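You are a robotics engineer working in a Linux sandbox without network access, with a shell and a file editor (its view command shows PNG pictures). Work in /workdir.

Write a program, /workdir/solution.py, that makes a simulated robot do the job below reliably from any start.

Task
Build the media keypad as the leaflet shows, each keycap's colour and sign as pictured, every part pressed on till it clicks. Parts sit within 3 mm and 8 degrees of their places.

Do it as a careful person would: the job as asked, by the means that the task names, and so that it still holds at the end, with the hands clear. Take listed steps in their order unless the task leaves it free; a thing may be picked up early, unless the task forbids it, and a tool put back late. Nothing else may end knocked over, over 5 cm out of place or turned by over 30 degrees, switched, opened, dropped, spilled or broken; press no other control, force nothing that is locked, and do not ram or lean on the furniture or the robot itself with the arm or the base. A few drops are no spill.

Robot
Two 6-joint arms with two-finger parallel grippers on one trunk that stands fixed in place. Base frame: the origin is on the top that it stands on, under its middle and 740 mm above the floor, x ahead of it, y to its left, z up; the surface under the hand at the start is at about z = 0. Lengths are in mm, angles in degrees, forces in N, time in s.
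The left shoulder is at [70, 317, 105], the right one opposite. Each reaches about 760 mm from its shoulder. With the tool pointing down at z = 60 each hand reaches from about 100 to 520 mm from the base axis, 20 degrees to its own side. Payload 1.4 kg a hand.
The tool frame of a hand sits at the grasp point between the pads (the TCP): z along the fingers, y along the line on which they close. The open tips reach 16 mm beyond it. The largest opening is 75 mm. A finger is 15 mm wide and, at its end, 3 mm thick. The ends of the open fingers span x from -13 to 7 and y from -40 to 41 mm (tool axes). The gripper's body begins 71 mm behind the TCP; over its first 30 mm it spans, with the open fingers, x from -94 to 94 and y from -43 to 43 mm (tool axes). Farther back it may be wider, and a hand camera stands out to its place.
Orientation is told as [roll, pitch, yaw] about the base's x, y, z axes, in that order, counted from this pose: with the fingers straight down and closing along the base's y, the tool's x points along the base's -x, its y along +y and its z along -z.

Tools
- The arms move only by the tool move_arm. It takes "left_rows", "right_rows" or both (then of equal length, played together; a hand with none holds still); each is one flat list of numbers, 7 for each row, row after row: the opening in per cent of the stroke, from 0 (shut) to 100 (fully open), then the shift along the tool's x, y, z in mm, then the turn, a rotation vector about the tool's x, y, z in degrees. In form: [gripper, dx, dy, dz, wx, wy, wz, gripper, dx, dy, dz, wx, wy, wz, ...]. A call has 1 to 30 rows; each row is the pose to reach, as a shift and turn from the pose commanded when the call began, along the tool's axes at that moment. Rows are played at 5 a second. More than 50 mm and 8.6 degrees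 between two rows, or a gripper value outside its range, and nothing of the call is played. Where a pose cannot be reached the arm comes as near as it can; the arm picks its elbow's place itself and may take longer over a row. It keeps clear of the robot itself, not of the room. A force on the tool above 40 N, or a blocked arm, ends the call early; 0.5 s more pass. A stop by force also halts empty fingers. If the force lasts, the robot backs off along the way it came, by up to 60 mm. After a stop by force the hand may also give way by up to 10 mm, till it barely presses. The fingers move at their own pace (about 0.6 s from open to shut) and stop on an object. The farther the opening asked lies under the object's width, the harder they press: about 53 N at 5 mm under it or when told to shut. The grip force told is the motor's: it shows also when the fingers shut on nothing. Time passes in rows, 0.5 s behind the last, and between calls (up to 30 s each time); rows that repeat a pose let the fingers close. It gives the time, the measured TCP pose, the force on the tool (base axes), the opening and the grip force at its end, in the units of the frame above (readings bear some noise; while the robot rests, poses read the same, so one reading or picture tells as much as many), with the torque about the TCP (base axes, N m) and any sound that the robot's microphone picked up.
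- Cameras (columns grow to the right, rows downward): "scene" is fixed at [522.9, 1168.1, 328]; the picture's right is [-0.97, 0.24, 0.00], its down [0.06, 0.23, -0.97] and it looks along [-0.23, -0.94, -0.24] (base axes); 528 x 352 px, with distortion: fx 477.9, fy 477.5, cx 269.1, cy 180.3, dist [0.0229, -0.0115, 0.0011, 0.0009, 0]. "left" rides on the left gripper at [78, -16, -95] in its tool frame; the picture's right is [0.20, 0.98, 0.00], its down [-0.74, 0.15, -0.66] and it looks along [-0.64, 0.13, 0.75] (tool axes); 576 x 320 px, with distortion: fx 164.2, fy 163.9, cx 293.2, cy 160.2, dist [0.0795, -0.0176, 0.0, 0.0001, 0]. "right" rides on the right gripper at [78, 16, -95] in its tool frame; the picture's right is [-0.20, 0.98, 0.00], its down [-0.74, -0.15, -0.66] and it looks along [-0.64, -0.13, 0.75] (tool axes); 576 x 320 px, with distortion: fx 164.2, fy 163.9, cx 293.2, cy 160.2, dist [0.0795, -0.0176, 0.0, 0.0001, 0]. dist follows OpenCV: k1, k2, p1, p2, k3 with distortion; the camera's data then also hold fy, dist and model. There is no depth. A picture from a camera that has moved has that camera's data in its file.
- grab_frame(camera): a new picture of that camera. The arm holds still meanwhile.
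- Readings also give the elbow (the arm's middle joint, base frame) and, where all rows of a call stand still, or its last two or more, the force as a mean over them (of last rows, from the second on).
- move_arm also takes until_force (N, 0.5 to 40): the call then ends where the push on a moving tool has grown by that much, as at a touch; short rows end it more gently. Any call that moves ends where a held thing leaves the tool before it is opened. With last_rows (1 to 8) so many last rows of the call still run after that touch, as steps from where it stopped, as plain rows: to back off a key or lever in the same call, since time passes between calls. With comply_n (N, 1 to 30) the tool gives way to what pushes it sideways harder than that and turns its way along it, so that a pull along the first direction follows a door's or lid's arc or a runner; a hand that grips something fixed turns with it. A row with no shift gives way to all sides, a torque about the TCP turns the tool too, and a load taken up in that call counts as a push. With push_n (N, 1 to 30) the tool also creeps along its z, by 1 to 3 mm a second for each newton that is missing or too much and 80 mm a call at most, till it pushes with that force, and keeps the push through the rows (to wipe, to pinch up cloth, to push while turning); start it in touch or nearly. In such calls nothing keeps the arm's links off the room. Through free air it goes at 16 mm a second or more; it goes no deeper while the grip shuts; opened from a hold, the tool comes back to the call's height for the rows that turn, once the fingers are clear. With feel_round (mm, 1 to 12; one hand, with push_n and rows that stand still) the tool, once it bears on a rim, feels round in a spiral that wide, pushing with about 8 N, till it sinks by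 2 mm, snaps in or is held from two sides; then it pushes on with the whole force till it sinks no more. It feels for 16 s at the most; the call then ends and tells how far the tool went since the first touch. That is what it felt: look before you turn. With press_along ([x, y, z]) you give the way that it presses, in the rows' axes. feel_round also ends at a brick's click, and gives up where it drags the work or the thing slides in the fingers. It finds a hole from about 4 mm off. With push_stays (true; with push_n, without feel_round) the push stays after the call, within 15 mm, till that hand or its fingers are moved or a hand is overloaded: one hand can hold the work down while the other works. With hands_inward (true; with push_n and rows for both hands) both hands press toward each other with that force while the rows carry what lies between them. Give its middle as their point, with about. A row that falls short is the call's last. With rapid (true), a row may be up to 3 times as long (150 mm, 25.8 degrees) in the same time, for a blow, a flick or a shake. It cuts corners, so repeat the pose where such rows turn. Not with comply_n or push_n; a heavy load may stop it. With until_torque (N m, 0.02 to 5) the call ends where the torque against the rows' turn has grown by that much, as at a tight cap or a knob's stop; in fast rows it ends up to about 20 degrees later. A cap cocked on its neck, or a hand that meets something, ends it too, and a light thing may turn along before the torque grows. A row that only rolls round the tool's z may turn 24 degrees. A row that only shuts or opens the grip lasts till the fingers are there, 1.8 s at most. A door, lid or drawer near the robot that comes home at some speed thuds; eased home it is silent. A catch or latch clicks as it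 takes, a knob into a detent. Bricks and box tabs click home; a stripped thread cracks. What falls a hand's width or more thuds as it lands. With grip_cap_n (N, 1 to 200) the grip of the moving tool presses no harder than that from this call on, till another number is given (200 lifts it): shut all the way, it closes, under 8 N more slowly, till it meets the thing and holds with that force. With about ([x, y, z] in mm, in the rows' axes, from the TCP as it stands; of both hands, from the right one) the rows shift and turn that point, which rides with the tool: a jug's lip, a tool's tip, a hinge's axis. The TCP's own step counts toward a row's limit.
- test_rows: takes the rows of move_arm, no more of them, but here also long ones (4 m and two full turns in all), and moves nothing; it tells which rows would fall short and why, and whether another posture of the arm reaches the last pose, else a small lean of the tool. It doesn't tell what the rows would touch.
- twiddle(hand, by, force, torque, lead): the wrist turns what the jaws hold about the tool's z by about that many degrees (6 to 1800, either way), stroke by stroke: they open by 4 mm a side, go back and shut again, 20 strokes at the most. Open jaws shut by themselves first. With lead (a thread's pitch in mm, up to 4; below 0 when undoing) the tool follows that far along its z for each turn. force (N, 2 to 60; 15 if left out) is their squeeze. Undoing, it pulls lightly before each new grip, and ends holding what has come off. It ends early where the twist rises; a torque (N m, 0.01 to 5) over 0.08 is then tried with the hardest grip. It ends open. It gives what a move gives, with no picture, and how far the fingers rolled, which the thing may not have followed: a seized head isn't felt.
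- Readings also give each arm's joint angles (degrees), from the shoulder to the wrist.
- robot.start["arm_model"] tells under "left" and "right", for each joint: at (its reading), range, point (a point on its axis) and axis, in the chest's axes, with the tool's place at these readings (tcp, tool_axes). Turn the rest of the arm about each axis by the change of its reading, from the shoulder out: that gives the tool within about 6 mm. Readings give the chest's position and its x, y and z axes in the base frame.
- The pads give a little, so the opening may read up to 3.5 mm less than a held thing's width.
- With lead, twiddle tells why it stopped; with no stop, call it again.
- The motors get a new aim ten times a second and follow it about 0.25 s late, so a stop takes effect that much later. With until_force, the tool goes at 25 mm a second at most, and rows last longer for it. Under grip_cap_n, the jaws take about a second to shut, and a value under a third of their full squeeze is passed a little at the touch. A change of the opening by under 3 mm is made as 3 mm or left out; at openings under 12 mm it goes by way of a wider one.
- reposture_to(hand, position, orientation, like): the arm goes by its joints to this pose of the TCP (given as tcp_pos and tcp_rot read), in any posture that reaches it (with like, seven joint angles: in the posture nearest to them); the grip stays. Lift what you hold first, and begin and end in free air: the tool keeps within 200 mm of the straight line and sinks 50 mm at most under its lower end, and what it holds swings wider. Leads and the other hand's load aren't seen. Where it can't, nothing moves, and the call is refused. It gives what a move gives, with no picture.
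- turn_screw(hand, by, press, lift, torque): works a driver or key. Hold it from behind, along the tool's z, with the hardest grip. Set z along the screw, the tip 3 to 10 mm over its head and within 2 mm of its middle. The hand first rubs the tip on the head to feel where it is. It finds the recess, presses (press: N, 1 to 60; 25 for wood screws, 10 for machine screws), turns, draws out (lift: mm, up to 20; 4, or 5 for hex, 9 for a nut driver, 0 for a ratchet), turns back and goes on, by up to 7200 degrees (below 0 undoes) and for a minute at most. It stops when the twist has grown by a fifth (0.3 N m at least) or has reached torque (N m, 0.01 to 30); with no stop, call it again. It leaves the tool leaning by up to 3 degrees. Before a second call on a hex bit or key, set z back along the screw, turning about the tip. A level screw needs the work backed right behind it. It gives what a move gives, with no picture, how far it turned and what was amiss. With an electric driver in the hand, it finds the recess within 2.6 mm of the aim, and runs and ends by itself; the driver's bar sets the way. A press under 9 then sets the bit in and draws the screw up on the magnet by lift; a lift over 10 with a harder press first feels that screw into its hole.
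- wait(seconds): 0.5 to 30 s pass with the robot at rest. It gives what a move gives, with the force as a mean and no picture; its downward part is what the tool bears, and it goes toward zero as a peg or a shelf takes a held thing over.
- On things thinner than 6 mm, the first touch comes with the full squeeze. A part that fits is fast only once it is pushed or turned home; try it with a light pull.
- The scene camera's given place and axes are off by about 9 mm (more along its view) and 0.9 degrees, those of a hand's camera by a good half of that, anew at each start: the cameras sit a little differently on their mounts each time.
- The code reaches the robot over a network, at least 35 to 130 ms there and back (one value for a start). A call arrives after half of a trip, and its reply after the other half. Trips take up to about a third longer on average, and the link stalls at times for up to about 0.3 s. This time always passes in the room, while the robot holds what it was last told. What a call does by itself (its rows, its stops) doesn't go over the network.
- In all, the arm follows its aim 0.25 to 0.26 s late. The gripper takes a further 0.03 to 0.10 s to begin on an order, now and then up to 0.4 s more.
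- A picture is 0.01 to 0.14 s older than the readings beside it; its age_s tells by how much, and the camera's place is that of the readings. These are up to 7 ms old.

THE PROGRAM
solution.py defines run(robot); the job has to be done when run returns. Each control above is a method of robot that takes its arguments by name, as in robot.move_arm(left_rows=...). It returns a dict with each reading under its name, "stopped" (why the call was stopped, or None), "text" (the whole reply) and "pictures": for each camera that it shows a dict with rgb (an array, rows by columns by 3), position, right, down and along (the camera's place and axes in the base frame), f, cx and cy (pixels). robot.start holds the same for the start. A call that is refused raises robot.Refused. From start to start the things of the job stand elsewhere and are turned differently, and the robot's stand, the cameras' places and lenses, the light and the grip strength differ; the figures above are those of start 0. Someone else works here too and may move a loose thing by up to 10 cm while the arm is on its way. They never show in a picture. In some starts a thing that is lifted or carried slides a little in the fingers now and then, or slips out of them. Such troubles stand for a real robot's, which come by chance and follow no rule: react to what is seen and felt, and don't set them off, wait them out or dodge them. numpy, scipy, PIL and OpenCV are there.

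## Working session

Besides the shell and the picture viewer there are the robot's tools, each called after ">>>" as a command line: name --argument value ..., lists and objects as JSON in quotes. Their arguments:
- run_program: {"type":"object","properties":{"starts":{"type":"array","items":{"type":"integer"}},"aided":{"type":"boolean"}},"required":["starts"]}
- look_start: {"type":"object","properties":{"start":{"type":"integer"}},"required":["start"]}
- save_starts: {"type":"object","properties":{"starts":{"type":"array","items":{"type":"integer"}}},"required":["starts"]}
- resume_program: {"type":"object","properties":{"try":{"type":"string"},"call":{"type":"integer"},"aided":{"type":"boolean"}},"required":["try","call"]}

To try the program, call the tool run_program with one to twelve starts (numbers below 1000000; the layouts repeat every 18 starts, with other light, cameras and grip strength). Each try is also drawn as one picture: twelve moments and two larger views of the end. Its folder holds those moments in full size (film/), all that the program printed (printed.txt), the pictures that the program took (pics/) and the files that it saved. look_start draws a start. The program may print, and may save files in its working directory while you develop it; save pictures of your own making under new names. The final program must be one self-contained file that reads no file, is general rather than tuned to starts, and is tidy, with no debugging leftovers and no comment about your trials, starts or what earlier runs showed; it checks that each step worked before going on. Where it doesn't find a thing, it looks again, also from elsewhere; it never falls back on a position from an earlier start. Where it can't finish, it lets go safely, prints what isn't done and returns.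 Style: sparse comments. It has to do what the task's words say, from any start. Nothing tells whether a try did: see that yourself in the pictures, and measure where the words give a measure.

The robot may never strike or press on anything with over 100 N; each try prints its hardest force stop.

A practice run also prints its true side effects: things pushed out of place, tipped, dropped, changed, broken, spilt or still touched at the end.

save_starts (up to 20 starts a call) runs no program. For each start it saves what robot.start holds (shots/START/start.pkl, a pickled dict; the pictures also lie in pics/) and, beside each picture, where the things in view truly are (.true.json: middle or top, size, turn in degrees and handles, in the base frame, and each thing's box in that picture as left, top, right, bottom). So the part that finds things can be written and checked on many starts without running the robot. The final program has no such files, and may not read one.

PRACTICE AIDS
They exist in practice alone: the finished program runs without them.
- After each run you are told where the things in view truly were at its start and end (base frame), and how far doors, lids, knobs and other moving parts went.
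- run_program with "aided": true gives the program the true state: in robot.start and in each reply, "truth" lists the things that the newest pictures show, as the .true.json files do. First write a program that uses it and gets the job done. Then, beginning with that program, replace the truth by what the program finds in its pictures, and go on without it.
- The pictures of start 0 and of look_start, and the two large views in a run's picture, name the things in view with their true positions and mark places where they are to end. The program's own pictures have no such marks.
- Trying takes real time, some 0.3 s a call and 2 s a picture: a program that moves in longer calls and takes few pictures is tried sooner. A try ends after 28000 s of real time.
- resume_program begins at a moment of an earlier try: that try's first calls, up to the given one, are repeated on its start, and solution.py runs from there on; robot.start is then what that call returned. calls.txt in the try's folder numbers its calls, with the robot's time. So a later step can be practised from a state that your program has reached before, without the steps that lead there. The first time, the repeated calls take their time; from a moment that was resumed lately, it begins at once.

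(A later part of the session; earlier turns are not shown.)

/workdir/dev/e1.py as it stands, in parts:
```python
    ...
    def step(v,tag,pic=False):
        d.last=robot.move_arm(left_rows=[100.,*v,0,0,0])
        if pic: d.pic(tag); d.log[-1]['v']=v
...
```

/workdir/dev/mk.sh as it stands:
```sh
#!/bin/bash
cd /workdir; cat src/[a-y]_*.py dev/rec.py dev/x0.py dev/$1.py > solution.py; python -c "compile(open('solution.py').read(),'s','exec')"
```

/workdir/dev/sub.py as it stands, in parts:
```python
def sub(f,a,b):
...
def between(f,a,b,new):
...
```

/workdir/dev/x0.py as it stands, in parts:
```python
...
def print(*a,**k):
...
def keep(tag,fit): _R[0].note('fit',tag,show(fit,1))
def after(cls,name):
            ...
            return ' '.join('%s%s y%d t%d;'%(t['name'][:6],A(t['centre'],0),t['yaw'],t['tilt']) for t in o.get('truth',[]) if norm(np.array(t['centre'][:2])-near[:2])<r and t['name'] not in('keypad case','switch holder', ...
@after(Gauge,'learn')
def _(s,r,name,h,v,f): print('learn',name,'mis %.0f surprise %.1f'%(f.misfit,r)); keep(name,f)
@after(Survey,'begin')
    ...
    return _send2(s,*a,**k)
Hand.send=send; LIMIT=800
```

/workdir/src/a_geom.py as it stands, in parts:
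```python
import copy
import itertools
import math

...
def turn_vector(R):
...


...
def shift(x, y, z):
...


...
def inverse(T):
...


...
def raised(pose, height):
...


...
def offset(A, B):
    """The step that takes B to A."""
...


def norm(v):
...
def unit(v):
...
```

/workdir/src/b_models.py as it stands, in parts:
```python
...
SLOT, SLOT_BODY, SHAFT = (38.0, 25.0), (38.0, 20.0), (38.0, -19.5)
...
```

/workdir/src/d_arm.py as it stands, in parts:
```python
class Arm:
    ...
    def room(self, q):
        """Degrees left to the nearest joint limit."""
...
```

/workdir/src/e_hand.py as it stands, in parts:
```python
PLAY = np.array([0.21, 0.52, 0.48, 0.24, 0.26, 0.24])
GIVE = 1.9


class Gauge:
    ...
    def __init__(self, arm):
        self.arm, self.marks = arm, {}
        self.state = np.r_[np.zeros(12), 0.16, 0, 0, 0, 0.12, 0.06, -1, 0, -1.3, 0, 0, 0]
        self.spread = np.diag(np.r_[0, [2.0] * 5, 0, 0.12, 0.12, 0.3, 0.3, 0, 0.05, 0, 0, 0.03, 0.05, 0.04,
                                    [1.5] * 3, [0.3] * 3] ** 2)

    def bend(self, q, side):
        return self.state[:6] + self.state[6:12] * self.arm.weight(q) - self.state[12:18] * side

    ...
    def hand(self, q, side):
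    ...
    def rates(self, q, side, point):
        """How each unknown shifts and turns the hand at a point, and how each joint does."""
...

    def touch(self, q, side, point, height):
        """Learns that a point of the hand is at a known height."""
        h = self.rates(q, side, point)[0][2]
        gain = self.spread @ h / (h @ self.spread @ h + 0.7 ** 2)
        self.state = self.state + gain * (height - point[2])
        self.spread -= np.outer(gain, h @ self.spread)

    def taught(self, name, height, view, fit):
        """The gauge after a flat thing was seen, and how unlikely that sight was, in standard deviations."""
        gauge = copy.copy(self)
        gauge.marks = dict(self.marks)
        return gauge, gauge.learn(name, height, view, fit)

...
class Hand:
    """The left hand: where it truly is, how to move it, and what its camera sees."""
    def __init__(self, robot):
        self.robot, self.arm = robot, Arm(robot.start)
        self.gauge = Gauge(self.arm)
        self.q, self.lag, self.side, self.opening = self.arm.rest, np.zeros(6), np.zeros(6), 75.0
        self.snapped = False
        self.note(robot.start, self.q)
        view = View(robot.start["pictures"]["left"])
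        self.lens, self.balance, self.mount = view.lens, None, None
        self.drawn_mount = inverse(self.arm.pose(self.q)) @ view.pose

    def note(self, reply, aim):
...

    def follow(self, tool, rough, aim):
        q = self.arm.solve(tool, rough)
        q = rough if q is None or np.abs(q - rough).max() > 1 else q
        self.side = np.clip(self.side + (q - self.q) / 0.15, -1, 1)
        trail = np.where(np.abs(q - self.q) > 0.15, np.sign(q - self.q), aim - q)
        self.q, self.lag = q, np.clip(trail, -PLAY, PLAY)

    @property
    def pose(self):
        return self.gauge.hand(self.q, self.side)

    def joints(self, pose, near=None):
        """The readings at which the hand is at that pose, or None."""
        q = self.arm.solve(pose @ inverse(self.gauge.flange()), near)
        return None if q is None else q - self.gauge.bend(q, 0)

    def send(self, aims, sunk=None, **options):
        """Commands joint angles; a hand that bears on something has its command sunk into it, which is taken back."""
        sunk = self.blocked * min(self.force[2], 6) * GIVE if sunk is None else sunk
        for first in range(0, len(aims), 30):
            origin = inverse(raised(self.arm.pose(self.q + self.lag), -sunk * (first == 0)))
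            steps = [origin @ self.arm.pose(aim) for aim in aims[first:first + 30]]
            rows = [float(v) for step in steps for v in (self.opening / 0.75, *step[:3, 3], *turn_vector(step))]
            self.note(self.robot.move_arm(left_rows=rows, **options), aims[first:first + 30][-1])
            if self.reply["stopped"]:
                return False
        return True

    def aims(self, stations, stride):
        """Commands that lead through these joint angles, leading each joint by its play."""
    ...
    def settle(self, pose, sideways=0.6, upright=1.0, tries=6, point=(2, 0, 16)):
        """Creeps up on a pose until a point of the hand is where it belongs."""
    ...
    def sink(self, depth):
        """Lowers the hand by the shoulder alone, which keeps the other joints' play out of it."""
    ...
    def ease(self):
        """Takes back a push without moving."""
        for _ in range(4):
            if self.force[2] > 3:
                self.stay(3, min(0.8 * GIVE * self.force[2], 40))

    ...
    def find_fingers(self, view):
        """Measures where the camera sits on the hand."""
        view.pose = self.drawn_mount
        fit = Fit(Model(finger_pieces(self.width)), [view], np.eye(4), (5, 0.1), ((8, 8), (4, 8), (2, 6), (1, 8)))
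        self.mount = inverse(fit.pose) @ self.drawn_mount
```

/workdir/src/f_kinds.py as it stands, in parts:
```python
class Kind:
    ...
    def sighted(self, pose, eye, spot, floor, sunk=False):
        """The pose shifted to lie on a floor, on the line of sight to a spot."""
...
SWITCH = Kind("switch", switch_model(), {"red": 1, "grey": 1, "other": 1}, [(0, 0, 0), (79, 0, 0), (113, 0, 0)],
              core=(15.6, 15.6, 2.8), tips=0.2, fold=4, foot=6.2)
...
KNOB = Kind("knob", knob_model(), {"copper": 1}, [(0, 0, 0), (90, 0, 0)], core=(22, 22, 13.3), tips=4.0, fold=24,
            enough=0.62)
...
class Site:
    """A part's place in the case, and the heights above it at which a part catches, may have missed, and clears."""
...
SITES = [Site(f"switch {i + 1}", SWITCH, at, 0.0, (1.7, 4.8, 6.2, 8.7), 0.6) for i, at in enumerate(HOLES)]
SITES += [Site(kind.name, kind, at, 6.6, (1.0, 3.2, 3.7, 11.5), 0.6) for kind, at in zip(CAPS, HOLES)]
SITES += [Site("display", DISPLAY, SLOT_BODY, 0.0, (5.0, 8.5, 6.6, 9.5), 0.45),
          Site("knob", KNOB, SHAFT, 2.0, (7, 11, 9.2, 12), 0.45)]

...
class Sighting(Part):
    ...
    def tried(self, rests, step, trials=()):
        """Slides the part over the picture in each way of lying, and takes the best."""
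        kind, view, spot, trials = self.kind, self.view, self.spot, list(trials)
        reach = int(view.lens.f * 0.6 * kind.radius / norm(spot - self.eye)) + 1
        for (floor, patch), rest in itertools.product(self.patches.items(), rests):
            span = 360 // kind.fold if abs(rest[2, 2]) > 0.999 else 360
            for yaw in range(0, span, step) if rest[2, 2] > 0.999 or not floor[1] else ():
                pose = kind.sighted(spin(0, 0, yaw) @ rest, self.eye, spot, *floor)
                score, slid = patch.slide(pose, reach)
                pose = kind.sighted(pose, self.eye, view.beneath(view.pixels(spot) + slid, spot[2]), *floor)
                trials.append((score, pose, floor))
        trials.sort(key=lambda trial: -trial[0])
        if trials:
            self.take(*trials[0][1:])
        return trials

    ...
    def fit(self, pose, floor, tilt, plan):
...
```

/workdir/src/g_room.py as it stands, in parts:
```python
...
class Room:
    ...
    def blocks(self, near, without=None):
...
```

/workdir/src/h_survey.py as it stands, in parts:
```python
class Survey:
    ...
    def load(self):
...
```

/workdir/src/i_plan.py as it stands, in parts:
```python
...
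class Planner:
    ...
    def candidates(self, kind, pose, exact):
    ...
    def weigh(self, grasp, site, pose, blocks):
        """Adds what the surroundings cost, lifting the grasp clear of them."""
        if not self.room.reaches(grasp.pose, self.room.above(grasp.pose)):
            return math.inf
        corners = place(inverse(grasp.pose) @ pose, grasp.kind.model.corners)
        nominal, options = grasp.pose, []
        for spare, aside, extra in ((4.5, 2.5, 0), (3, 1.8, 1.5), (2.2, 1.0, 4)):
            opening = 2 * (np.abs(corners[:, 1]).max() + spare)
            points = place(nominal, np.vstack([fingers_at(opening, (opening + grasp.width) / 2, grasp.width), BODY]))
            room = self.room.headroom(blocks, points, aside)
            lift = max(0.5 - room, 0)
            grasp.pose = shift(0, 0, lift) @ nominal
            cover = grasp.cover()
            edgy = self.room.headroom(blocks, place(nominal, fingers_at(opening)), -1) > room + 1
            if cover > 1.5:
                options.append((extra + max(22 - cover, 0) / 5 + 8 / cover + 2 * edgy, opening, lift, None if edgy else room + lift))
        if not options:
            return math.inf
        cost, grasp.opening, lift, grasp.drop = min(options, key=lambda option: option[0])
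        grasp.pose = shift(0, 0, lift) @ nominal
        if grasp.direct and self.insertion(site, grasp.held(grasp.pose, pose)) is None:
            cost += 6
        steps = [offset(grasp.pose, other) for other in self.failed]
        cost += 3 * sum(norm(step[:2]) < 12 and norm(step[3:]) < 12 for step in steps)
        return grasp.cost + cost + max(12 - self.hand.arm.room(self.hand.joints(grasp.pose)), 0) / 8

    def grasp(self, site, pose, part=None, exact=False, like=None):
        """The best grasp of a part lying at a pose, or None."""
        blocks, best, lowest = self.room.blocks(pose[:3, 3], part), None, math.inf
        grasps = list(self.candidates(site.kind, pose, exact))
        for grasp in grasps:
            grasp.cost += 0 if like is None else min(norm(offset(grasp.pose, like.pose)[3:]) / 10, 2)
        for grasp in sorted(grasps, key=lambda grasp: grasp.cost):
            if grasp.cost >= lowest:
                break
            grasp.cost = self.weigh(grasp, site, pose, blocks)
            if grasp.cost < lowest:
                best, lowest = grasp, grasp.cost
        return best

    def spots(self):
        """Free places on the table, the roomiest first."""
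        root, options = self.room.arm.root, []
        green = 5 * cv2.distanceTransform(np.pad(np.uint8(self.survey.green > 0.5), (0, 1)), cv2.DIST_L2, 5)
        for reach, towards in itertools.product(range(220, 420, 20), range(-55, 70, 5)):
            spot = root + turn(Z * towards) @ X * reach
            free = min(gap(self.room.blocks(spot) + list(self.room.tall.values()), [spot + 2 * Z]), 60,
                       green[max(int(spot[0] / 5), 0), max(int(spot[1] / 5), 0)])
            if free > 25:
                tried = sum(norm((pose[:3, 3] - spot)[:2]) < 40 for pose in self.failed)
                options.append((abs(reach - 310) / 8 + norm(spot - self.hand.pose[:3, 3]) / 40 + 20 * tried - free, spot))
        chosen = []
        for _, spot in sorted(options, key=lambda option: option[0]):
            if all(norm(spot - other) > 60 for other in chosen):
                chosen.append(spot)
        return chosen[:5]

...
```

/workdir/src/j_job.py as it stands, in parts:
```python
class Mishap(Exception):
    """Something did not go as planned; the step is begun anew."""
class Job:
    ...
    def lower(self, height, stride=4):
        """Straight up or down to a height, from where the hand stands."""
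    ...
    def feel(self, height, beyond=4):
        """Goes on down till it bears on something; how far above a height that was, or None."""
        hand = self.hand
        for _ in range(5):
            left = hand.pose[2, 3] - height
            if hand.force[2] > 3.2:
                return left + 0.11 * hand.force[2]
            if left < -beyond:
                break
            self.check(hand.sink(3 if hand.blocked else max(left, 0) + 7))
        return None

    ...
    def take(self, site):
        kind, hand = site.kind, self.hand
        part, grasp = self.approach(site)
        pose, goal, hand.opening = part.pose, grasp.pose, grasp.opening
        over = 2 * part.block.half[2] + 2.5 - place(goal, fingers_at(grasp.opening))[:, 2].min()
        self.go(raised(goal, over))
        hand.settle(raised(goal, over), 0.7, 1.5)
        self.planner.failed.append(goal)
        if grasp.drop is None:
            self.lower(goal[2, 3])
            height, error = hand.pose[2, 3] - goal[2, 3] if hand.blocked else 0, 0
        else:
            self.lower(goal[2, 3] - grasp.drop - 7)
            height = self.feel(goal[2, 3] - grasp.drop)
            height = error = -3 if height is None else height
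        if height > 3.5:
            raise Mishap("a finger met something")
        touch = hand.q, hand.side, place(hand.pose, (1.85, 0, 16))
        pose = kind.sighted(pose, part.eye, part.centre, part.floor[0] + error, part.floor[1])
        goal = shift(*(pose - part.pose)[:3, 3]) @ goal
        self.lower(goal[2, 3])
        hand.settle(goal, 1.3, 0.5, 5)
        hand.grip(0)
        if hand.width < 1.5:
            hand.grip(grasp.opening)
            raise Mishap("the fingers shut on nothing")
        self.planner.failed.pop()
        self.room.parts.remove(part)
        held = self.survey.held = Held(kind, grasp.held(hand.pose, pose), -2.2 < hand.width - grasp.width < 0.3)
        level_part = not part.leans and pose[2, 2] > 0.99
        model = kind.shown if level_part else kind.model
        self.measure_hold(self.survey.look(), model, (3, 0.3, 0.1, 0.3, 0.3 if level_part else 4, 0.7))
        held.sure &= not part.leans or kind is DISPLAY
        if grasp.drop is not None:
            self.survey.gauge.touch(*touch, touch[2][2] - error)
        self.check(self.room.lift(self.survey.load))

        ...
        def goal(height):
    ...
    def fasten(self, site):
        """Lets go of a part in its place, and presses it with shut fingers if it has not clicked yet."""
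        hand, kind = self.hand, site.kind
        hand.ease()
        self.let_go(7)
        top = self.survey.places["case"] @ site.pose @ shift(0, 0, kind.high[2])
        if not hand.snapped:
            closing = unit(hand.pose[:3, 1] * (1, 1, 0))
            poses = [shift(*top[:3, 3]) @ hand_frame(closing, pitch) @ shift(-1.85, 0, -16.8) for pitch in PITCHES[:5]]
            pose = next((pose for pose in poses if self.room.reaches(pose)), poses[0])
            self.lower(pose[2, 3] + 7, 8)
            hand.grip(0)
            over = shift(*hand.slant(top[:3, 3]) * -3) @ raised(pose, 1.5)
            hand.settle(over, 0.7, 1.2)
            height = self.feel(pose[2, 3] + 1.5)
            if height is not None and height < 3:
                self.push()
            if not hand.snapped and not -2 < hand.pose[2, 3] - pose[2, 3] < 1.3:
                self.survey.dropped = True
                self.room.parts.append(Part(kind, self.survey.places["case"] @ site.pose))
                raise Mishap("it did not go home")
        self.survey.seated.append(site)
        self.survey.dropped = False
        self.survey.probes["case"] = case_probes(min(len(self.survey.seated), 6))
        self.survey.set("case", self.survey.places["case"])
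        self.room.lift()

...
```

```bash
cd /workdir/dev; cat > e.py <<'E'
from sub import *
H='src/e_hand.py'; J='src/j_job.py'; P='src/i_plan.py'; K='src/f_kinds.py'
sub(H,'GIVE = 1.9\n','')
between(H,'        self.state = np.r_[np.zeros(12)','    def bend(','''        self.state = np.r_[0, -1, 0, 0, 0, 0, 0, 0.06, 0.08, 0.7, 0, 0, 0.14, 0, 0, 0, 0.08, 0.08, -2.2, 1.5, 0, -0.2, 0, 0]
        self.spread = np.diag(np.r_[0, [2.0] * 5, 0, 0.08, 0.1, 0.3, 0.2, 0, 0.04, 0, 0, 0.03, 0.05, 0.04,
                                    [1.2] * 3, [0.3] * 3] ** 2)

''')
between(H,'    def touch(','    def taught(','')
sub(H,'''    def joints(self, pose, near=None):''','''    @property
    def give(self):
        """How far the arm yields to each newton that presses on the hand from below."""
        return 0.036 * float(np.square(self.arm.rates(self.q)[1][2]).sum())

    def joints(self, pose, near=None):''')
between(H,'''        sunk = self.blocked * min(''','''            if self.reply["stopped"]:''','''        sunk = self.blocked * min(self.force[2], 6) * self.give if sunk is None else sunk
        for first in range(0, len(aims), 30):
            some = aims[first:first + 30]
            self.note(self.robot.move_arm(left_rows=self.rows(some, sunk * (first == 0)), **options), some[-1])
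''')
sub(H,'''    def send(self, aims''','''    def rows(self, aims, sunk=0):
        origin = inverse(raised(self.arm.pose(self.q + self.lag), -sunk))
        steps = [origin @ self.arm.pose(aim) for aim in aims]
        return [float(v) for step in steps for v in (self.opening / 0.75, *step[:3, 3], *turn_vector(step))]

    def clears(self, pose):
        """Asks the robot whether the arm keeps off its own body at a pose near the shoulder."""
        inward = (self.arm.root - pose[:3, 3]) * (1, 1, 0)
        if norm(inward) > 230:
            return True
        q = self.joints(shift(*unit(inward) * 3) @ raised(pose, -5))
        if q is None or any(np.abs(q - other).max() < 2.5 for other in self.barred):
            return False
        if "no clear posture" in self.robot.test_rows(left_rows=self.rows(np.linspace(self.q, q, 5)[1:]))["text"]:
            self.barred.append(q)
            return False
        return True

    def send(self, aims''')
sub(H,'        self.snapped = False\n','        self.snapped, self.barred = False, []\n')
sub(H,'0.8 * GIVE *','0.8 * self.give *')
sub(H,'''        self.mount = inverse(fit.pose) @ self.drawn_mount''','''        # The pads meet things a little beyond the fingers' visible ends.
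        self.mount = shift(0.8, 0, -1.2) @ inverse(fit.pose) @ self.drawn_mount''')
sub('src/a_geom.py','import itertools\n','import heapq\nimport itertools\n')
between(P,'        blocks, best, lowest = self.room','    def spots(','''        blocks, queue = self.room.blocks(pose[:3, 3], part), []
        for number, grasp in enumerate(self.candidates(site.kind, pose, exact)):
            grasp.cost += 0 if like is None else min(norm(offset(grasp.pose, like.pose)[3:]) / 10, 2)
            heapq.heappush(queue, (grasp.cost, number, False, grasp))
        while queue and queue[0][0] < math.inf:
            _, number, weighed, grasp = heapq.heappop(queue)
            if not weighed:
                grasp.cost = self.weigh(grasp, site, pose, blocks)
                heapq.heappush(queue, (grasp.cost, number, True, grasp))
            elif self.hand.clears(grasp.pose):
                return grasp
        return None

''')
sub(P,'8 / cover + 2 * edgy, opening, lift, None if edgy else room + lift))','8 / cover + 2 * edgy, spare, opening, lift, None if edgy else room + lift))')
sub(P,'cost, grasp.opening, lift, grasp.drop =','cost, grasp.spare, grasp.opening, lift, grasp.drop =')
sub(J,'''                return left + 0.11 * hand.force[2]''','''                return left + 0.058 * hand.give * hand.force[2]''')
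sub(J,'''hand.sink(3 if hand.blocked else max(left, 0) + 7)''','''hand.sink(1.6 * hand.give if hand.blocked else max(left, 0) + 1 + 3.2 * hand.give)''')
between(J,'        hand.settle(raised(goal, over), 0.7, 1.5)','        pose = kind.sighted(','''        hand.settle(raised(goal, over), 0.3 * grasp.spare, 2.0)
        tried = sum(norm((other[:3, 3] - goal[:3, 3])[:2]) < 20 for other in self.planner.failed)
        self.planner.failed.append(goal)
        if grasp.drop is None:
            self.lower(goal[2, 3])
            height, error = hand.pose[2, 3] - goal[2, 3] if hand.blocked else 0, 0
        else:
            self.lower(goal[2, 3] - grasp.drop - 1 - 3.2 * hand.give)
            height = self.feel(goal[2, 3] - grasp.drop)
            height = error = -3 if height is None else height
        if height > 3.5 + 1.5 * tried:
            raise Mishap("a finger met something")
''')
sub(J,'hand.settle(goal, 1.3, 0.5, 5)','hand.settle(goal, 0.45 * grasp.spare, 0.6 if kind is SWITCH else 0.9, 5)')
sub(J,'''        if grasp.drop is not None:
            self.survey.gauge.touch(*touch, touch[2][2] - error)
''','')
sub(J,'hand.settle(over, 0.7, 1.2)','hand.settle(over, 1.2, 1.8)')
sub(J,'''shift(0, 0, kind.high[2])''','''shift(0, 0, kind.high[2] - 0.8 * (kind is SWITCH))''')
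sub(K,'(1.0, 3.2, 3.7, 11.5), 0.6)','(1.0, 5.5, 3.7, 11.5), 0.8)')
sub(K,'Site("knob", KNOB, SHAFT, 2.0, (7, 11, 9.2, 12), 0.45)','Site("knob", KNOB, SHAFT, 1.0, (1.0, 8.5, 10.2, 13), 0.8)')
sub('dev/x0.py',"@after(Gauge,'learn')\ndef _(s,r,name,h,v,f): print('learn',name,'mis %.0f surprise %.1f'%(f.misfit,r)); keep(name,f)","@after(Gauge,'taught')\ndef _(s,r,name,h,v,f): print('learn',name,'mis %.0f surprise %.1f'%(f.misfit,r[1])); keep(name,f)")
sub('dev/x0.py',"LIMIT=800","LIMIT=900")
E
python e.py; ./mk.sh f1; cat layouts.py | head -20; python - <<'E'
import pickle,numpy as np
L=pickle.load(open('/workdir/dev/layouts.pkl','rb'))
for s in range(18):
    print(s,' '.join('%s:r%d/z%d/t%d'%(o[0][:2] if o[0]!='key switch' else 's',np.hypot(o[1]-60,o[2]-300),o[3],o[5]) for o in L[s] if o[0] in('key switch','display module')),'caps r>=%d'%min(np.hypot(o[1]-60,o[2]-300) for o in L[s] if 'keycap' in o[0] and 'tray' not in o[0] or 'knob' in o[0]))
E
```

```text
import json,glob,pickle,numpy as np
L={}
for d in glob.glob('/workdir/shots/*'):
    s=int(d.split('/')[-1])%18; T=L.setdefault(s,{})
    for f in glob.glob(d+'/pics/*.true.json'):
        J=json.load(open(f))
        for o in (J if isinstance(J,list) else J['things']): T[(o['name'],tuple(o['centre']))]=(o['name'],*o['centre'],o['yaw'],o['tilt'])
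L={s:list(T.values()) for s,T in L.items()}
for s,T in L.items():
    n=[o[0] for o in T]
    if 'keycap tray' not in n:
        b=[o for o in T if o[0]=='blue keycap'][0]; a=np.radians(b[4]); c,si=np.cos(a),np.sin(a)
        T.append(('keycap tray',round(b[1]+23.2*c-23.6*si),round(b[2]+23.2*si+23.6*c),5,b[4],0))
pickle.dump(L,open('/workdir/dev/layouts.pkl','wb'))
if __name__=='__main__':
  for s in sorted(L):
    f=lambda n:' '.join('(%d,%d,%d y%d%s)'%(*o[1:5],' t%d'%o[5] if o[5] else '') for o in L[s] if o[0]==n)
    print(s,'case',f('keypad case'),'leaf',f('keypad leaflet'),'hold',f('switch holder'),'tray',f('keycap tray'),'disp',f('display module'),'\n   ',f('key switch'))
0 s:r513/z8/t0 s:r489/z8/t0 s:r561/z8/t0 s:r547/z8/t0 s:r504/z8/t0 s:r421/z8/t0 di:r350/z10/t90 caps r>=154
1 s:r548/z8/t0 s:r509/z8/t0 s:r545/z8/t0 s:r567/z14/t0 s:r447/z8/t0 s:r471/z14/t0 di:r376/z10/t90 caps r>=165
2 s:r580/z10/t17 s:r496/z8/t0 s:r613/z8/t0 s:r544/z8/t0 s:r476/z8/t79 s:r348/z8/t0 di:r413/z6/t25 caps r>=156
3 s:r542/z8/t0 s:r599/z8/t0 s:r574/z8/t0 s:r395/z8/t0 s:r457/z8/t0 s:r435/z14/t0 di:r525/z14/t0 caps r>=120
4 s:r623/z8/t0 s:r616/z8/t0 s:r567/z8/t0 s:r580/z14/t0 s:r431/z8/t0 s:r503/z8/t0 di:r420/z10/t24 caps r>=158
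5 s:r540/z8/t0 s:r492/z8/t0 s:r566/z8/t0 s:r558/z14/t0 s:r420/z8/t0 s:r482/z8/t0 di:r377/z6/t25 caps r>=147
6 s:r515/z8/t0 s:r582/z8/t0 s:r513/z8/t0 s:r348/z8/t0 s:r440/z8/t0 s:r435/z14/t0 di:r534/z10/t90 caps r>=145
7 s:r515/z8/t0 s:r475/z8/t0 s:r546/z8/t0 s:r525/z14/t0 s:r567/z8/t0 s:r542/z8/t0 di:r349/z10/t24 caps r>=170
8 s:r580/z8/t0 s:r569/z8/t0 s:r472/z8/t0 s:r557/z9/t6 s:r480/z14/t0 s:r473/z8/t0 di:r431/z6/t25 caps r>=167
9 s:r569/z8/t79 s:r560/z8/t0 s:r599/z8/t0 s:r422/z8/t0 s:r443/z8/t0 s:r391/z8/t0 di:r482/z14/t0 caps r>=168
10 s:r475/z9/t6 s:r528/z8/t0 s:r456/z14/t0 s:r525/z14/t0 s:r356/z8/t0 s:r375/z8/t0 di:r573/z9/t22 caps r>=170
11 s:r621/z8/t0 s:r581/z8/t0 s:r529/z8/t0 s:r538/z8/t0 s:r442/z8/t0 s:r419/z8/t0 di:r375/z6/t25 caps r>=141
12 s:r575/z8/t0 s:r519/z8/t0 s:r463/z8/t0 s:r381/z8/t0 s:r345/z8/t0 s:r534/z8/t0 di:r437/z11/t28 caps r>=140
13 s:r576/z8/t0 s:r465/z8/t0 s:r606/z8/t0 s:r414/z8/t0 s:r567/z8/t0 s:r526/z8/t0 di:r366/z6/t25 caps r>=130
14 s:r598/z8/t0 s:r568/z8/t0 s:r501/z14/t0 s:r456/z8/t0 s:r509/z8/t0 s:r459/z8/t0 di:r607/z6/t25 caps r>=134
15 s:r552/z8/t0 s:r522/z8/t0 s:r589/z8/t0 s:r550/z8/t0 s:r429/z8/t0 s:r433/z8/t0 di:r346/z6/t25 caps r>=145
16 s:r548/z8/t0 s:r604/z8/t0 s:r506/z8/t0 s:r347/z8/t79 s:r366/z8/t0 s:r424/z8/t0 di:r401/z14/t0 caps r>=136
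17 s:r581/z8/t0 s:r644/z8/t0 s:r590/z8/t0 s:r575/z8/t0 s:r467/z8/t0 s:r488/z9/t11 di:r407/z9/t23 caps r>=146
```

>>> run_program --starts '[108,111,113,120]' --aided true

```text
start 108: the program ran to its end; ended at 889 s after 624 calls; force stops 0; side effects: none; picture: runs/023_start108/film.png
truly, at the start (base frame, mm): keypad case middle [353.0, 346.0, 14.0], turned -33.0 degrees; key switch middle [571.0, 353.0, 8.0], turned 78.0 degrees; key switch middle [542.0, 387.0, 8.0], turned 105.0 degrees; key switch middle [605.0, 435.0, 8.0], turned -139.0 degrees; key switch middle [525.0, 589.0, 8.0], turned 51.0 degrees; key switch middle [492.0, 561.0, 8.0], turned 102.0 degrees; key switch middle [478.0, 353.0, 8.0], turned -20.0 degrees; blue keycap middle [154.0, 168.0, 9.0], turned -128.0 degrees; green keycap middle [221.0, 176.0, 9.0], turned -128.0 degrees; purple keycap middle [124.0, 130.0, 9.0], turned -128.0 degrees; yellow keycap middle [162.0, 100.0, 9.0], turned -128.0 degrees; red keycap middle [183.0, 206.0, 9.0], turned -128.0 degrees; white keycap middle [192.0, 138.0, 9.0], turned -128.0 degrees; display module middle [374.0, 455.0, 10.0], turned 66.0 degrees; copper knob middle [112.0, 76.0, 12.0], turned -128.0 degrees; switch holder middle [495.0, 467.0, 6.0], turned -135.0 degrees
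truly, at the end (base frame, mm): keypad case middle [351.0, 346.0, 14.0], turned -33.0 degrees; key switch middle [338.0, 332.0, 19.0], turned 56.0 degrees; key switch middle [359.0, 364.0, 19.0], turned 57.0 degrees; key switch middle [322.0, 342.0, 19.0], turned 56.0 degrees; key switch middle [306.0, 353.0, 19.0], turned -123.0 degrees; key switch middle [343.0, 374.0, 19.0], turned 147.0 degrees; key switch middle [327.0, 385.0, 19.0], turned -32.0 degrees; blue keycap middle [327.0, 385.0, 28.0], turned -33.0 degrees; green keycap middle [343.0, 374.0, 28.0], turned -33.0 degrees; purple keycap middle [359.0, 364.0, 28.0], turned -33.0 degrees; yellow keycap middle [306.0, 353.0, 28.0], turned -33.0 degrees; red keycap middle [322.0, 342.0, 28.0], turned -34.0 degrees; white keycap middle [338.0, 332.0, 28.0], turned -33.0 degrees; display module middle [394.0, 342.0, 20.0], turned -33.0 degrees; copper knob middle [372.0, 308.0, 25.0], turned -122.0 degrees; switch holder middle [495.0, 467.0, 6.0], turned -135.0 degrees

start 111: the program ran to its end; ended at 544 s after 336 calls; force stops 0; side effects: none; picture: runs/023_start111/film.png
truly, at the start (base frame, mm): keypad case middle [367.0, 286.0, 14.0], turned 161.0 degrees; key switch middle [589.0, 421.0, 8.0], turned 160.0 degrees; key switch middle [645.0, 431.0, 8.0], turned 26.0 degrees; key switch middle [604.0, 486.0, 8.0], turned 38.0 degrees; key switch middle [411.0, 482.0, 8.0], turned 132.0 degrees; key switch middle [458.0, 525.0, 8.0], turned 112.0 degrees; key switch middle [462.0, 468.0, 14.0], turned -135.0 degrees; blue keycap middle [126.0, 191.0, 9.0], turned -130.0 degrees; green keycap middle [193.0, 198.0, 9.0], turned -130.0 degrees; purple keycap middle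 [95.0, 154.0, 9.0], turned -130.0 degrees; yellow keycap middle [132.0, 124.0, 9.0], turned -130.0 degrees; red keycap middle [156.0, 228.0, 9.0], turned -130.0 degrees; white keycap middle [163.0, 161.0, 9.0], turned -130.0 degrees; display module middle [533.0, 529.0, 14.0], turned 32.0 degrees; copper knob middle [82.0, 100.0, 12.0], turned -130.0 degrees; switch holder middle [495.0, 467.0, 6.0], turned -135.0 degrees
truly, at the end (base frame, mm): keypad case middle [367.0, 286.0, 14.0], turned 161.0 degrees; key switch middle [413.0, 290.0, 19.0], turned -18.0 degrees; key switch middle [645.0, 431.0, 8.0], turned 26.0 degrees; key switch middle [604.0, 486.0, 8.0], turned 38.0 degrees; key switch middle [401.0, 254.0, 19.0], turned 160.0 degrees; key switch middle [365.0, 266.0, 19.0], turned -108.0 degrees; key switch middle [383.0, 260.0, 19.0], turned 160.0 degrees; blue keycap middle [126.0, 191.0, 9.0], turned -130.0 degrees; green keycap middle [193.0, 198.0, 9.0], turned -130.0 degrees; purple keycap middle [95.0, 154.0, 9.0], turned -130.0 degrees; yellow keycap middle [132.0, 124.0, 9.0], turned -130.0 degrees; red keycap middle [156.0, 228.0, 9.0], turned -130.0 degrees; white keycap middle [163.0, 161.0, 9.0], turned -130.0 degrees; display module middle [532.0, 530.0, 14.0], turned 32.0 degrees; copper knob middle [82.0, 100.0, 12.0], turned -130.0 degrees; yellow polishing cloth middle [766.0, 380.0, 18.0], its own corners [[804.0, 313.0, 1.0], [874.0, 362.0, 7.0], [690.0, 423.0, 1.0], [671.0, 297.0, 1.0]], 29% lying open

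start 113: the program ran to its end; ended at 758 s after 459 calls; force stops 0; side effects: none; picture: runs/023_start113/film.png
truly, at the start (base frame, mm): keypad case middle [298.0, 308.0, 14.0], turned 125.0 degrees; key switch middle [593.0, 388.0, 8.0], turned -156.0 degrees; key switch middle [541.0, 404.0, 8.0], turned 54.0 degrees; key switch middle [607.0, 448.0, 8.0], turned -172.0 degrees; key switch middle [547.0, 574.0, 14.0], turned -123.0 degrees; key switch middle [432.0, 497.0, 8.0], turned 142.0 degrees; key switch middle [480.0, 537.0, 8.0], turned -132.0 degrees; blue keycap middle [160.0, 191.0, 9.0], turned -130.0 degrees; green keycap middle [228.0, 197.0, 9.0], turned -130.0 degrees; purple keycap middle [129.0, 155.0, 9.0], turned -130.0 degrees; yellow keycap middle [165.0, 124.0, 9.0], turned -130.0 degrees; red keycap middle [191.0, 228.0, 9.0], turned -130.0 degrees; white keycap middle [197.0, 160.0, 9.0], turned -130.0 degrees; display module middle [430.0, 373.0, 6.0], turned 166.0 degrees; copper knob middle [115.0, 101.0, 12.0], turned -130.0 degrees; keypad leaflet middle [490.0, 58.0, 133.0], turned -124.0 degrees
truly, at the end (base frame, mm): keypad case middle [298.0, 308.0, 14.0], turned 124.0 degrees; key switch middle [337.0, 284.0, 19.0], turned 125.0 degrees; key switch middle [327.0, 300.0, 19.0], turned 35.0 degrees; key switch middle [285.0, 294.0, 19.0], turned 35.0 degrees; key switch middle [549.0, 573.0, 14.0], turned -123.0 degrees; key switch middle [306.0, 263.0, 19.0], turned -55.0 degrees; key switch middle [295.0, 279.0, 19.0], turned 35.0 degrees; blue keycap middle [160.0, 191.0, 9.0], turned -130.0 degrees; green keycap middle [228.0, 197.0, 9.0], turned -130.0 degrees; purple keycap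 middle [129.0, 155.0, 9.0], turned -130.0 degrees; yellow keycap middle [165.0, 124.0, 9.0], turned -130.0 degrees; red keycap middle [191.0, 228.0, 9.0], turned -130.0 degrees; white keycap middle [197.0, 160.0, 9.0], turned -130.0 degrees; display module middle [430.0, 373.0, 6.0], turned 166.0 degrees; copper knob middle [115.0, 101.0, 12.0], turned -130.0 degrees; switch holder middle [528.0, 498.0, 6.0], turned -123.0 degrees

start 120: the program ran to its end; ended at 1001 s after 633 calls; force stops 0; side effects: none; picture: runs/023_start120/film.png
truly, at the start (base frame, mm): keypad case middle [390.0, 297.0, 14.0], turned -43.0 degrees; key switch middle [606.0, 482.0, 8.0], turned 6.0 degrees; key switch middle [568.0, 407.0, 8.0], turned -165.0 degrees; key switch middle [513.0, 398.0, 8.0], turned 64.0 degrees; key switch middle [402.0, 468.0, 8.0], turned -146.0 degrees; key switch middle [375.0, 443.0, 8.0], turned -155.0 degrees; key switch middle [516.0, 579.0, 8.0], turned 154.0 degrees; blue keycap middle [156.0, 198.0, 9.0], turned -133.0 degrees; green keycap middle [224.0, 201.0, 9.0], turned -133.0 degrees; purple keycap middle [124.0, 163.0, 9.0], turned -133.0 degrees; yellow keycap middle [159.0, 130.0, 9.0], turned -133.0 degrees; red keycap middle [189.0, 233.0, 9.0], turned -133.0 degrees; white keycap middle [192.0, 165.0, 9.0], turned -133.0 degrees; display module middle [449.0, 500.0, 11.0], turned -11.0 degrees; copper knob middle [108.0, 110.0, 12.0], turned -133.0 degrees; keypad leaflet middle [455.0, 65.0, 133.0], turned -127.0 degrees
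truly, at the end (base frame, mm): keypad case middle [388.0, 298.0, 14.0], turned -42.0 degrees; key switch middle [372.0, 286.0, 19.0], turned -133.0 degrees; key switch middle [344.0, 312.0, 19.0], turned 138.0 degrees; key switch middle [398.0, 314.0, 19.0], turned 49.0 degrees; key switch middle [384.0, 327.0, 19.0], turned 48.0 degrees; key switch middle [370.0, 340.0, 19.0], turned 47.0 degrees; key switch middle [358.0, 299.0, 19.0], turned -42.0 degrees; blue keycap middle [370.0, 340.0, 28.0], turned -43.0 degrees; green keycap middle [384.0, 327.0, 28.0], turned -41.0 degrees; purple keycap middle [398.0, 314.0, 28.0], turned -43.0 degrees; yellow keycap middle [344.0, 312.0, 28.0], turned -42.0 degrees; red keycap middle [358.0, 299.0, 28.0], turned -41.0 degrees; white keycap middle [372.0, 286.0, 28.0], turned -41.0 degrees; display module middle [430.0, 287.0, 19.0], turned -44.0 degrees; copper knob middle [403.0, 257.0, 25.0], turned -76.0 degrees; keypad leaflet middle [462.0, 45.0, 133.0], turned -131.0 degrees
```

```bash
cd /workdir
cat > dev/o.sh <<'E'
#!/bin/bash
# o.sh RUN [from] [to] : log lines between calls
awk -F'[][]' -v a=${2:-16} -v b=${3:-9999} '$2>=a && $2<=b' /workdir/runs/$1/out.txt | grep -v "${V:-track\|hold step\|eased}" | cut -c1-${W:-135}
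E
chmod +x dev/o.sh; V="track\|hold step\|eased\|settled\|sink tip\|push\|snap" dev/o.sh 023_start111
```

```text
[16] found tray [125 160 51]
[16] survey {'case': '[359 297 163]', 'holder': '[486 480 -133]', 'tray': '[125 160 51]', 'leaflet': '[412 54 -135]'} [('kno', '[77 104
[16] == switch 1 t 38 cpu 23
[19]   examine [402.2 494.8 8.2] y44 t0 m0.63 fl(0, False) lean0 moved 2.9 key sw[411 482 8] y132 t0;
[19]   grasp c0.3 p0 sk0 o25 cov28 drop 5.6 r394
[21]   feel 0.4 F8
[39]      sink part [1.0 0.4 3.8] t1 F6
[48]      sink part [0.8 -0.1 0.3] t1 F4
[57]   feel -1.6 F3
[61] == switch 2 t 113 cpu 29
[65]   examine [453.1 482.0 13.9] y48 t2 m0.67 fl(12.0, True) lean0 moved 1.8 key sw[462 468 14] y-135 t0;
[65]   grasp c2.5 p0 sk1 o25 cov14 drop 0.5 r434
[67]   feel 0.6 F7
[83]      sink part [-0.5 0.0 1.3] t1 F3
[84]      sink part [-0.2 0.1 1.1] t1 F4
[92]   feel 0.2 F5
[96] == switch 3 t 157 cpu 34
[99]   examine [496.5 596.5 8.6] y23 t0 m0.80 fl(0, False) lean0 moved 75.4 
[103]   examine [498.7 593.0 8.4] y23 t0 m0.87 fl(0, False) lean0 moved 4.3 key sw[509 580 8] y111 t0;
[103]   grasp c8.7 p7 sk10 o25 cov28 drop 2.3 r524
[111]   feel 1.7 F9
[128]      sink part [0.3 -0.2 4.9] t2 F8
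[133]      sink part [1.4 -0.5 4.7] t2 F5
[138]      sink part [0.8 -0.0 5.2] t1 F6
[146]      sink part [-0.7 0.1 7.0] t1 F7
[155]      sink part [0.6 -0.7 4.9] t1 F6
[162]      sink part [-0.3 1.0 7.0] t1 F6
[169]      sink part [2.1 -0.2 5.7] t2 F5
[178]      sink part [-1.0 0.0 5.8] t1 F7
[179]   put down at [320 450] tilt hand 7 part 0
[181]    !! stopped in row 9 (left hand): the held thing left the tool; the commanded pose is now the measured one None F [1.0 0.6 -0.2
[181] switch 3: it slipped out; trying again
[184]   examine [328.6 458.8 8.3] y120 t77 m0.73 fl(0, False) lean0 moved 13.6 key sw[338 447 8] y28 t79;
[188]   examine [327.5 458.5 8.4] y119 t77 m0.80 fl(0, False) lean0 moved 1.2 key sw[338 447 8] y28 t79;
[188]   grasp c8.1 p-14 sk0 o25 cov26 drop 4.7 r313
[191]   feel 0.9 F4
[198]   put down at [319 451] tilt hand 45 part 20
[201]   feel 1.0 F6
[207]   examine [316.9 453.9 8.1] y60 t1 m0.78 fl(0, False) lean0 moved 4.1 key sw[327 442 8] y-33 t0;
[207]   grasp c0.5 p0 sk1 o25 cov28 drop 5.6 r300
[210]   feel 0.8 F6
[226]      sink part [-0.2 0.4 2.4] t1 F2
[227]      sink part [-0.2 0.5 0.7] t2 F6
[235]   feel -0.2 F3
[240] == switch 4 t 339 cpu 56
[244]   examine None key sw[589 421 8] y160 t0;
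[247]   examine [579.3 434.6 8.2] y73 t1 m0.74 fl(0, False) lean0 moved 4.0 key sw[589 421 8] y160 t0;
[251]   examine [582.5 434.1 8.1] y71 t1 m0.83 fl(0, False) lean0 moved 3.2 key sw[589 421 8] y160 t0;
[251]   grasp c7.8 p-14 sk0 o25 cov32 drop 4.0 r537
[259]   feel 0.2 F7
[266]   put down at [320 450] tilt hand 14 part 1
[269]   feel 0.5 F7
[275]   examine [320.2 452.4 8.2] y29 t1 m0.81 fl(0, False) lean0 moved 2.3 key sw[330 441 8] y-62 t0;
[275]   grasp c0.3 p0 sk0 o25 cov28 drop 5.7 r301
[278]   feel 0.3 F5
[294]      sink part [0.1 -0.2 -0.1] t2 F4
[301]   feel -0.2 F4
[305] == switch 5 t 436 cpu 69
[308]   examine [598.4 496.1 8.1] y36 t0 m0.64 fl(0, False) lean0 moved 8.1 key sw[604 486 8] y38 t0;
[312]   examine [593.7 500.8 8.4] y39 t1 m0.78 fl(0, False) lean0 moved 6.7 key sw[604 486 8] y38 t0;
[316]   examine None key sw[604 486 8] y38 t0;
[319]   examine [595.4 499.8 8.3] y42 t2 m0.72 fl(0, False) lean0 moved 2.0 key sw[604 486 8] y38 t0;
[323]   examine [594.1 498.2 8.1] y39 t2 m0.67 fl(0, False) lean0 moved 2.1 key sw[604 486 8] y38 t0;
[327]   examine None key sw[604 486 8] y38 t0;
[330] found holder [484 481 -133]
[330] switch 5: it is not where it was; trying again
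[333]   examine [633.4 444.9 8.2] y30 t1 m0.51 fl(0, False) lean0 moved 4.3 key sw[645 431 8] y26 t0;
[333]   grasp c9.7 p40 sk0 o25 cov15 drop 3.7 r587
[335]   feel 0.1 F9
[335] ~~~^^^^^^^^^^^^^^^^^^^
```

```bash
cd /workdir; tail -12 runs/023_start111/out.txt; W=125 V="track\|hold step\|eased\|settled\|sink tip\|push\|snap" dev/o.sh 023_start113 17;  tail -8 runs/023_start113/out.txt
```

```text
  File "solution.py", line 762, in send
    self.note(self.robot.move_arm(left_rows=self.rows(some, sunk * (first == 0)), **options), some[-1])
              ~~~~~~~~~~~~~~~~~~~^^^^^^^^^^^^^^^^^^^^^^^^^^^^^^^^^^^^^^^^^^^^^^^^^^^^^^^^^^^
  File "solution.py", line 1862, in call
    o=f(**kw); s.log.append((name,kw,o)); return o
    return self._answer()
           ~~~~~~~~~~~~^^
Refused: row 1 steps farther than a row can; nothing moved

[18] found tray [153 154 51]
[18] survey {'case': '[285 311 126]', 'holder': '[512 504 -121]', 'tray': '[153 154 51]', 'leaflet': '[486 68 -120]'} [('kno'
[18] == switch 1 t 40 cpu 21
[22]   examine [416.7 502.1 8.3] y53 t1 m0.79 fl(0, False) lean0 moved 2.6 key sw[432 497 8] y142 t0;
[22]   grasp c0.4 p0 sk0 o25 cov28 drop 5.5 r408
[25]   feel 1.7 F7
[43]      sink part [-0.2 0.8 0.4] t2 F3
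[44]      sink part [-0.4 0.4 0.3] t2 F4
[51]   feel -0.3 F4
[55] == switch 2 t 109 cpu 26
[59]   examine [464.5 543.7 8.2] y48 t0 m0.63 fl(0, False) lean0 moved 1.7 key sw[480 537 8] y-132 t0;
[59]   grasp c0.5 p0 sk0 o25 cov28 drop 5.6 r471
[67]   feel 1.7 F9
[86]      sink part [-0.7 0.2 0.3] t1 F4
[95]   feel -0.2 F4
[100] == switch 3 t 169 cpu 31
[104]   examine [596.1 455.1 8.4] y99 t1 m0.75 fl(0, False) lean0 moved 142.1 key sw[549 573 14] y-123 t0;
[108]   examine [595.7 453.6 8.5] y96 t1 m0.69 fl(0, False) lean0 moved 1.5 key sw[607 448 8] y-172 t0;
[108]   grasp c9.6 p28 sk0 o25 cov14 drop 4.3 r556
[112]   feel 0.9 F7
[121]   put down at [350 435] tilt hand 27 part 2
[124]   feel -0.0 F4
[130]   examine [353.1 438.1 8.2] y24 t0 m0.77 fl(0, False) lean0 moved 4.4 key sw[368 434 8] y-157 t0;
[130]   grasp c0.4 p0 sk0 o25 cov28 drop 5.6 r324
[132]   feel 0.7 F8
[143]      sink part [0.4 0.7 4.0] t2 F7
[154]      sink part [0.0 0.8 1.3] t2 F3
[155]      sink part [0.0 0.7 1.2] t2 F4
[161]   feel -0.7 F4
[165] == switch 4 t 278 cpu 50
[168]   examine None key sw[593 388 8] y-156 t0;
[170]   examine [579.3 392.4 8.3] y26 t0 m0.72 fl(0, False) lean0 moved 3.6 key sw[593 388 8] y-156 t0;
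[173]   examine [583.1 395.4 8.1] y23 t0 m0.70 fl(0, False) lean0 moved 4.9 key sw[593 388 8] y-156 t0;
[177]   examine [580.9 393.1 8.3] y26 t1 m0.72 fl(0, False) lean0 moved 3.2 key sw[593 388 8] y-156 t0;
[177]   grasp c8.2 p21 sk0 o25 cov19 drop 4.0 r529
[180]   feel 1.1 F7
[187]   put down at [350 435] tilt hand 21 part 1
[190]   feel 1.2 F8
[196]   examine [351.2 436.6 8.1] y24 t0 m0.70 fl(0, False) lean0 moved 1.9 key sw[365 432 8] y-157 t0;
[196]   grasp c0.3 p0 sk0 o25 cov28 drop 5.6 r323
[199]   feel 0.5 F8
[211]      sink part [0.2 0.2 4.4] t2 F5
[216]      sink part [-0.1 0.7 -0.1] t2 F5
[222]   feel -0.2 F4
[227] == switch 5 t 377 cpu 65
[230]   examine [531.0 407.7 8.1] y52 t0 m0.67 fl(0, False) lean0 moved 2.9 key sw[541 404 8] y54 t0;
[230]   grasp c1.2 p14 sk0 o25 cov22 drop 4.1 r483
[235]   feel 0.7 F8
[247]      sink part [-0.2 0.3 4.7] t2 F7
[254]      sink part [-0.2 0.7 1.6] t1 F5
[260]   feel -0.3 F3
[264] == switch 6 t 423 cpu 70
[271]   examine None displa[430 373 6] y166 t25;
[274]   examine None displa[430 373 6] y166 t25;
[276] found holder [512 503 -121]
[276] switch 6: it is not where it was; trying again
[283]   examine None displa[430 373 6] y166 t25;
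[286]   examine None displa[430 373 6] y166 t25;
[288] found holder [512 502 -121]
[288] switch 6: it is not where it was; trying again
[295]   examine None displa[430 373 6] y166 t25;
[298]   examine None displa[430 373 6] y166 t25;
[300] found holder [512 502 -121]
[300] switch 6: it is not where it was; trying again
[307]   examine None displa[430 373 6] y166 t25;
[310]   examine None displa[430 373 6] y166 t25;
[312] found holder [513 502 -121]
[312] switch 6: it is not where it was; trying again
[319]   examine None displa[430 373 6] y166 t25;
[322]   examine None displa[430 373 6] y166 t25;
[324] found holder [512 503 -123]
[324] switch 6: it is not where it was; trying again
[331]   examine None displa[430 373 6] y166 t25;
[334]   examine None displa[430 373 6] y166 t25;
[336] found holder [510 503 -123]
[336] switch 6: it is not where it was; trying again
[343]   examine None displa[430 373 6] y166 t25;
[346]   examine None displa[430 373 6] y166 t25;
[348] found holder [512 503 -122]
[348] switch 6: it is not where it was; trying again
[355]   examine None displa[430 373 6] y166 t25;
[358]   examine None displa[430 373 6] y166 t25;
[360] found holder [512 503 -122]
[360] switch 6: it is not where it was; trying again
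[367]   examine None displa[430 373 6] y166 t25;
[370]   examine None displa[430 373 6] y166 t25;
[372] found holder [512 503 -122]
[372] switch 6: it is not where it was; trying again
[379]   examine None displa[430 373 6] y166 t25;
[382]   examine None displa[430 373 6] y166 t25;
[384] found holder [513 502 -121]
[384] switch 6: it is not where it was; trying again
[391]   examine None displa[430 373 6] y166 t25;
[394]   examine None displa[430 373 6] y166 t25;
[397] found holder [511 503 -121]
[397] switch 6: it is not where it was; trying again
[404]   examine None displa[430 373 6] y166 t25;
[407]   examine None displa[430 373 6] y166 t25;
[409] found holder [513 502 -121]
[409] switch 6: it is not where it was; trying again
[416]   examine None displa[430 373 6] y166 t25;
[419]   examine None displa[430 373 6] y166 t25;
[422] found holder [513 502 -121]
[422] switch 6: it is not where it was; trying again
[429]   examine None displa[430 373 6] y166 t25;
[432]   examine None displa[430 373 6] y166 t25;
[434] found holder [511 503 -121]
[434] switch 6: it is not where it was; trying again
[441]   examine None displa[430 373 6] y166 t25;
[444]   examine None displa[430 373 6] y166 t25;
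[446] found holder [511 503 -123]
[446] switch 6: it is not where it was; trying again
[453]   examine None displa[430 373 6] y166 t25;
[456]   examine None displa[430 373 6] y166 t25;
[458] found holder [511 503 -121]
[458] switch 6: it is not where it was; trying again
[458] Stopped: the switch 6 could not be fitted.
[459] Not fitted: switch 6, blue keycap, green keycap, purple keycap, yellow keycap, red keycap, white keycap, display, knob
[446] found holder [511 503 -123]
[446] switch 6: it is not where it was; trying again
[453]   examine None displa[430 373 6] y166 t25;
[456]   examine None displa[430 373 6] y166 t25;
[458] found holder [511 503 -121]
[458] switch 6: it is not where it was; trying again
[458] Stopped: the switch 6 could not be fitted.
[459] Not fitted: switch 6, blue keycap, green keycap, purple keycap, yellow keycap, red keycap, white keycap, display, knob
```

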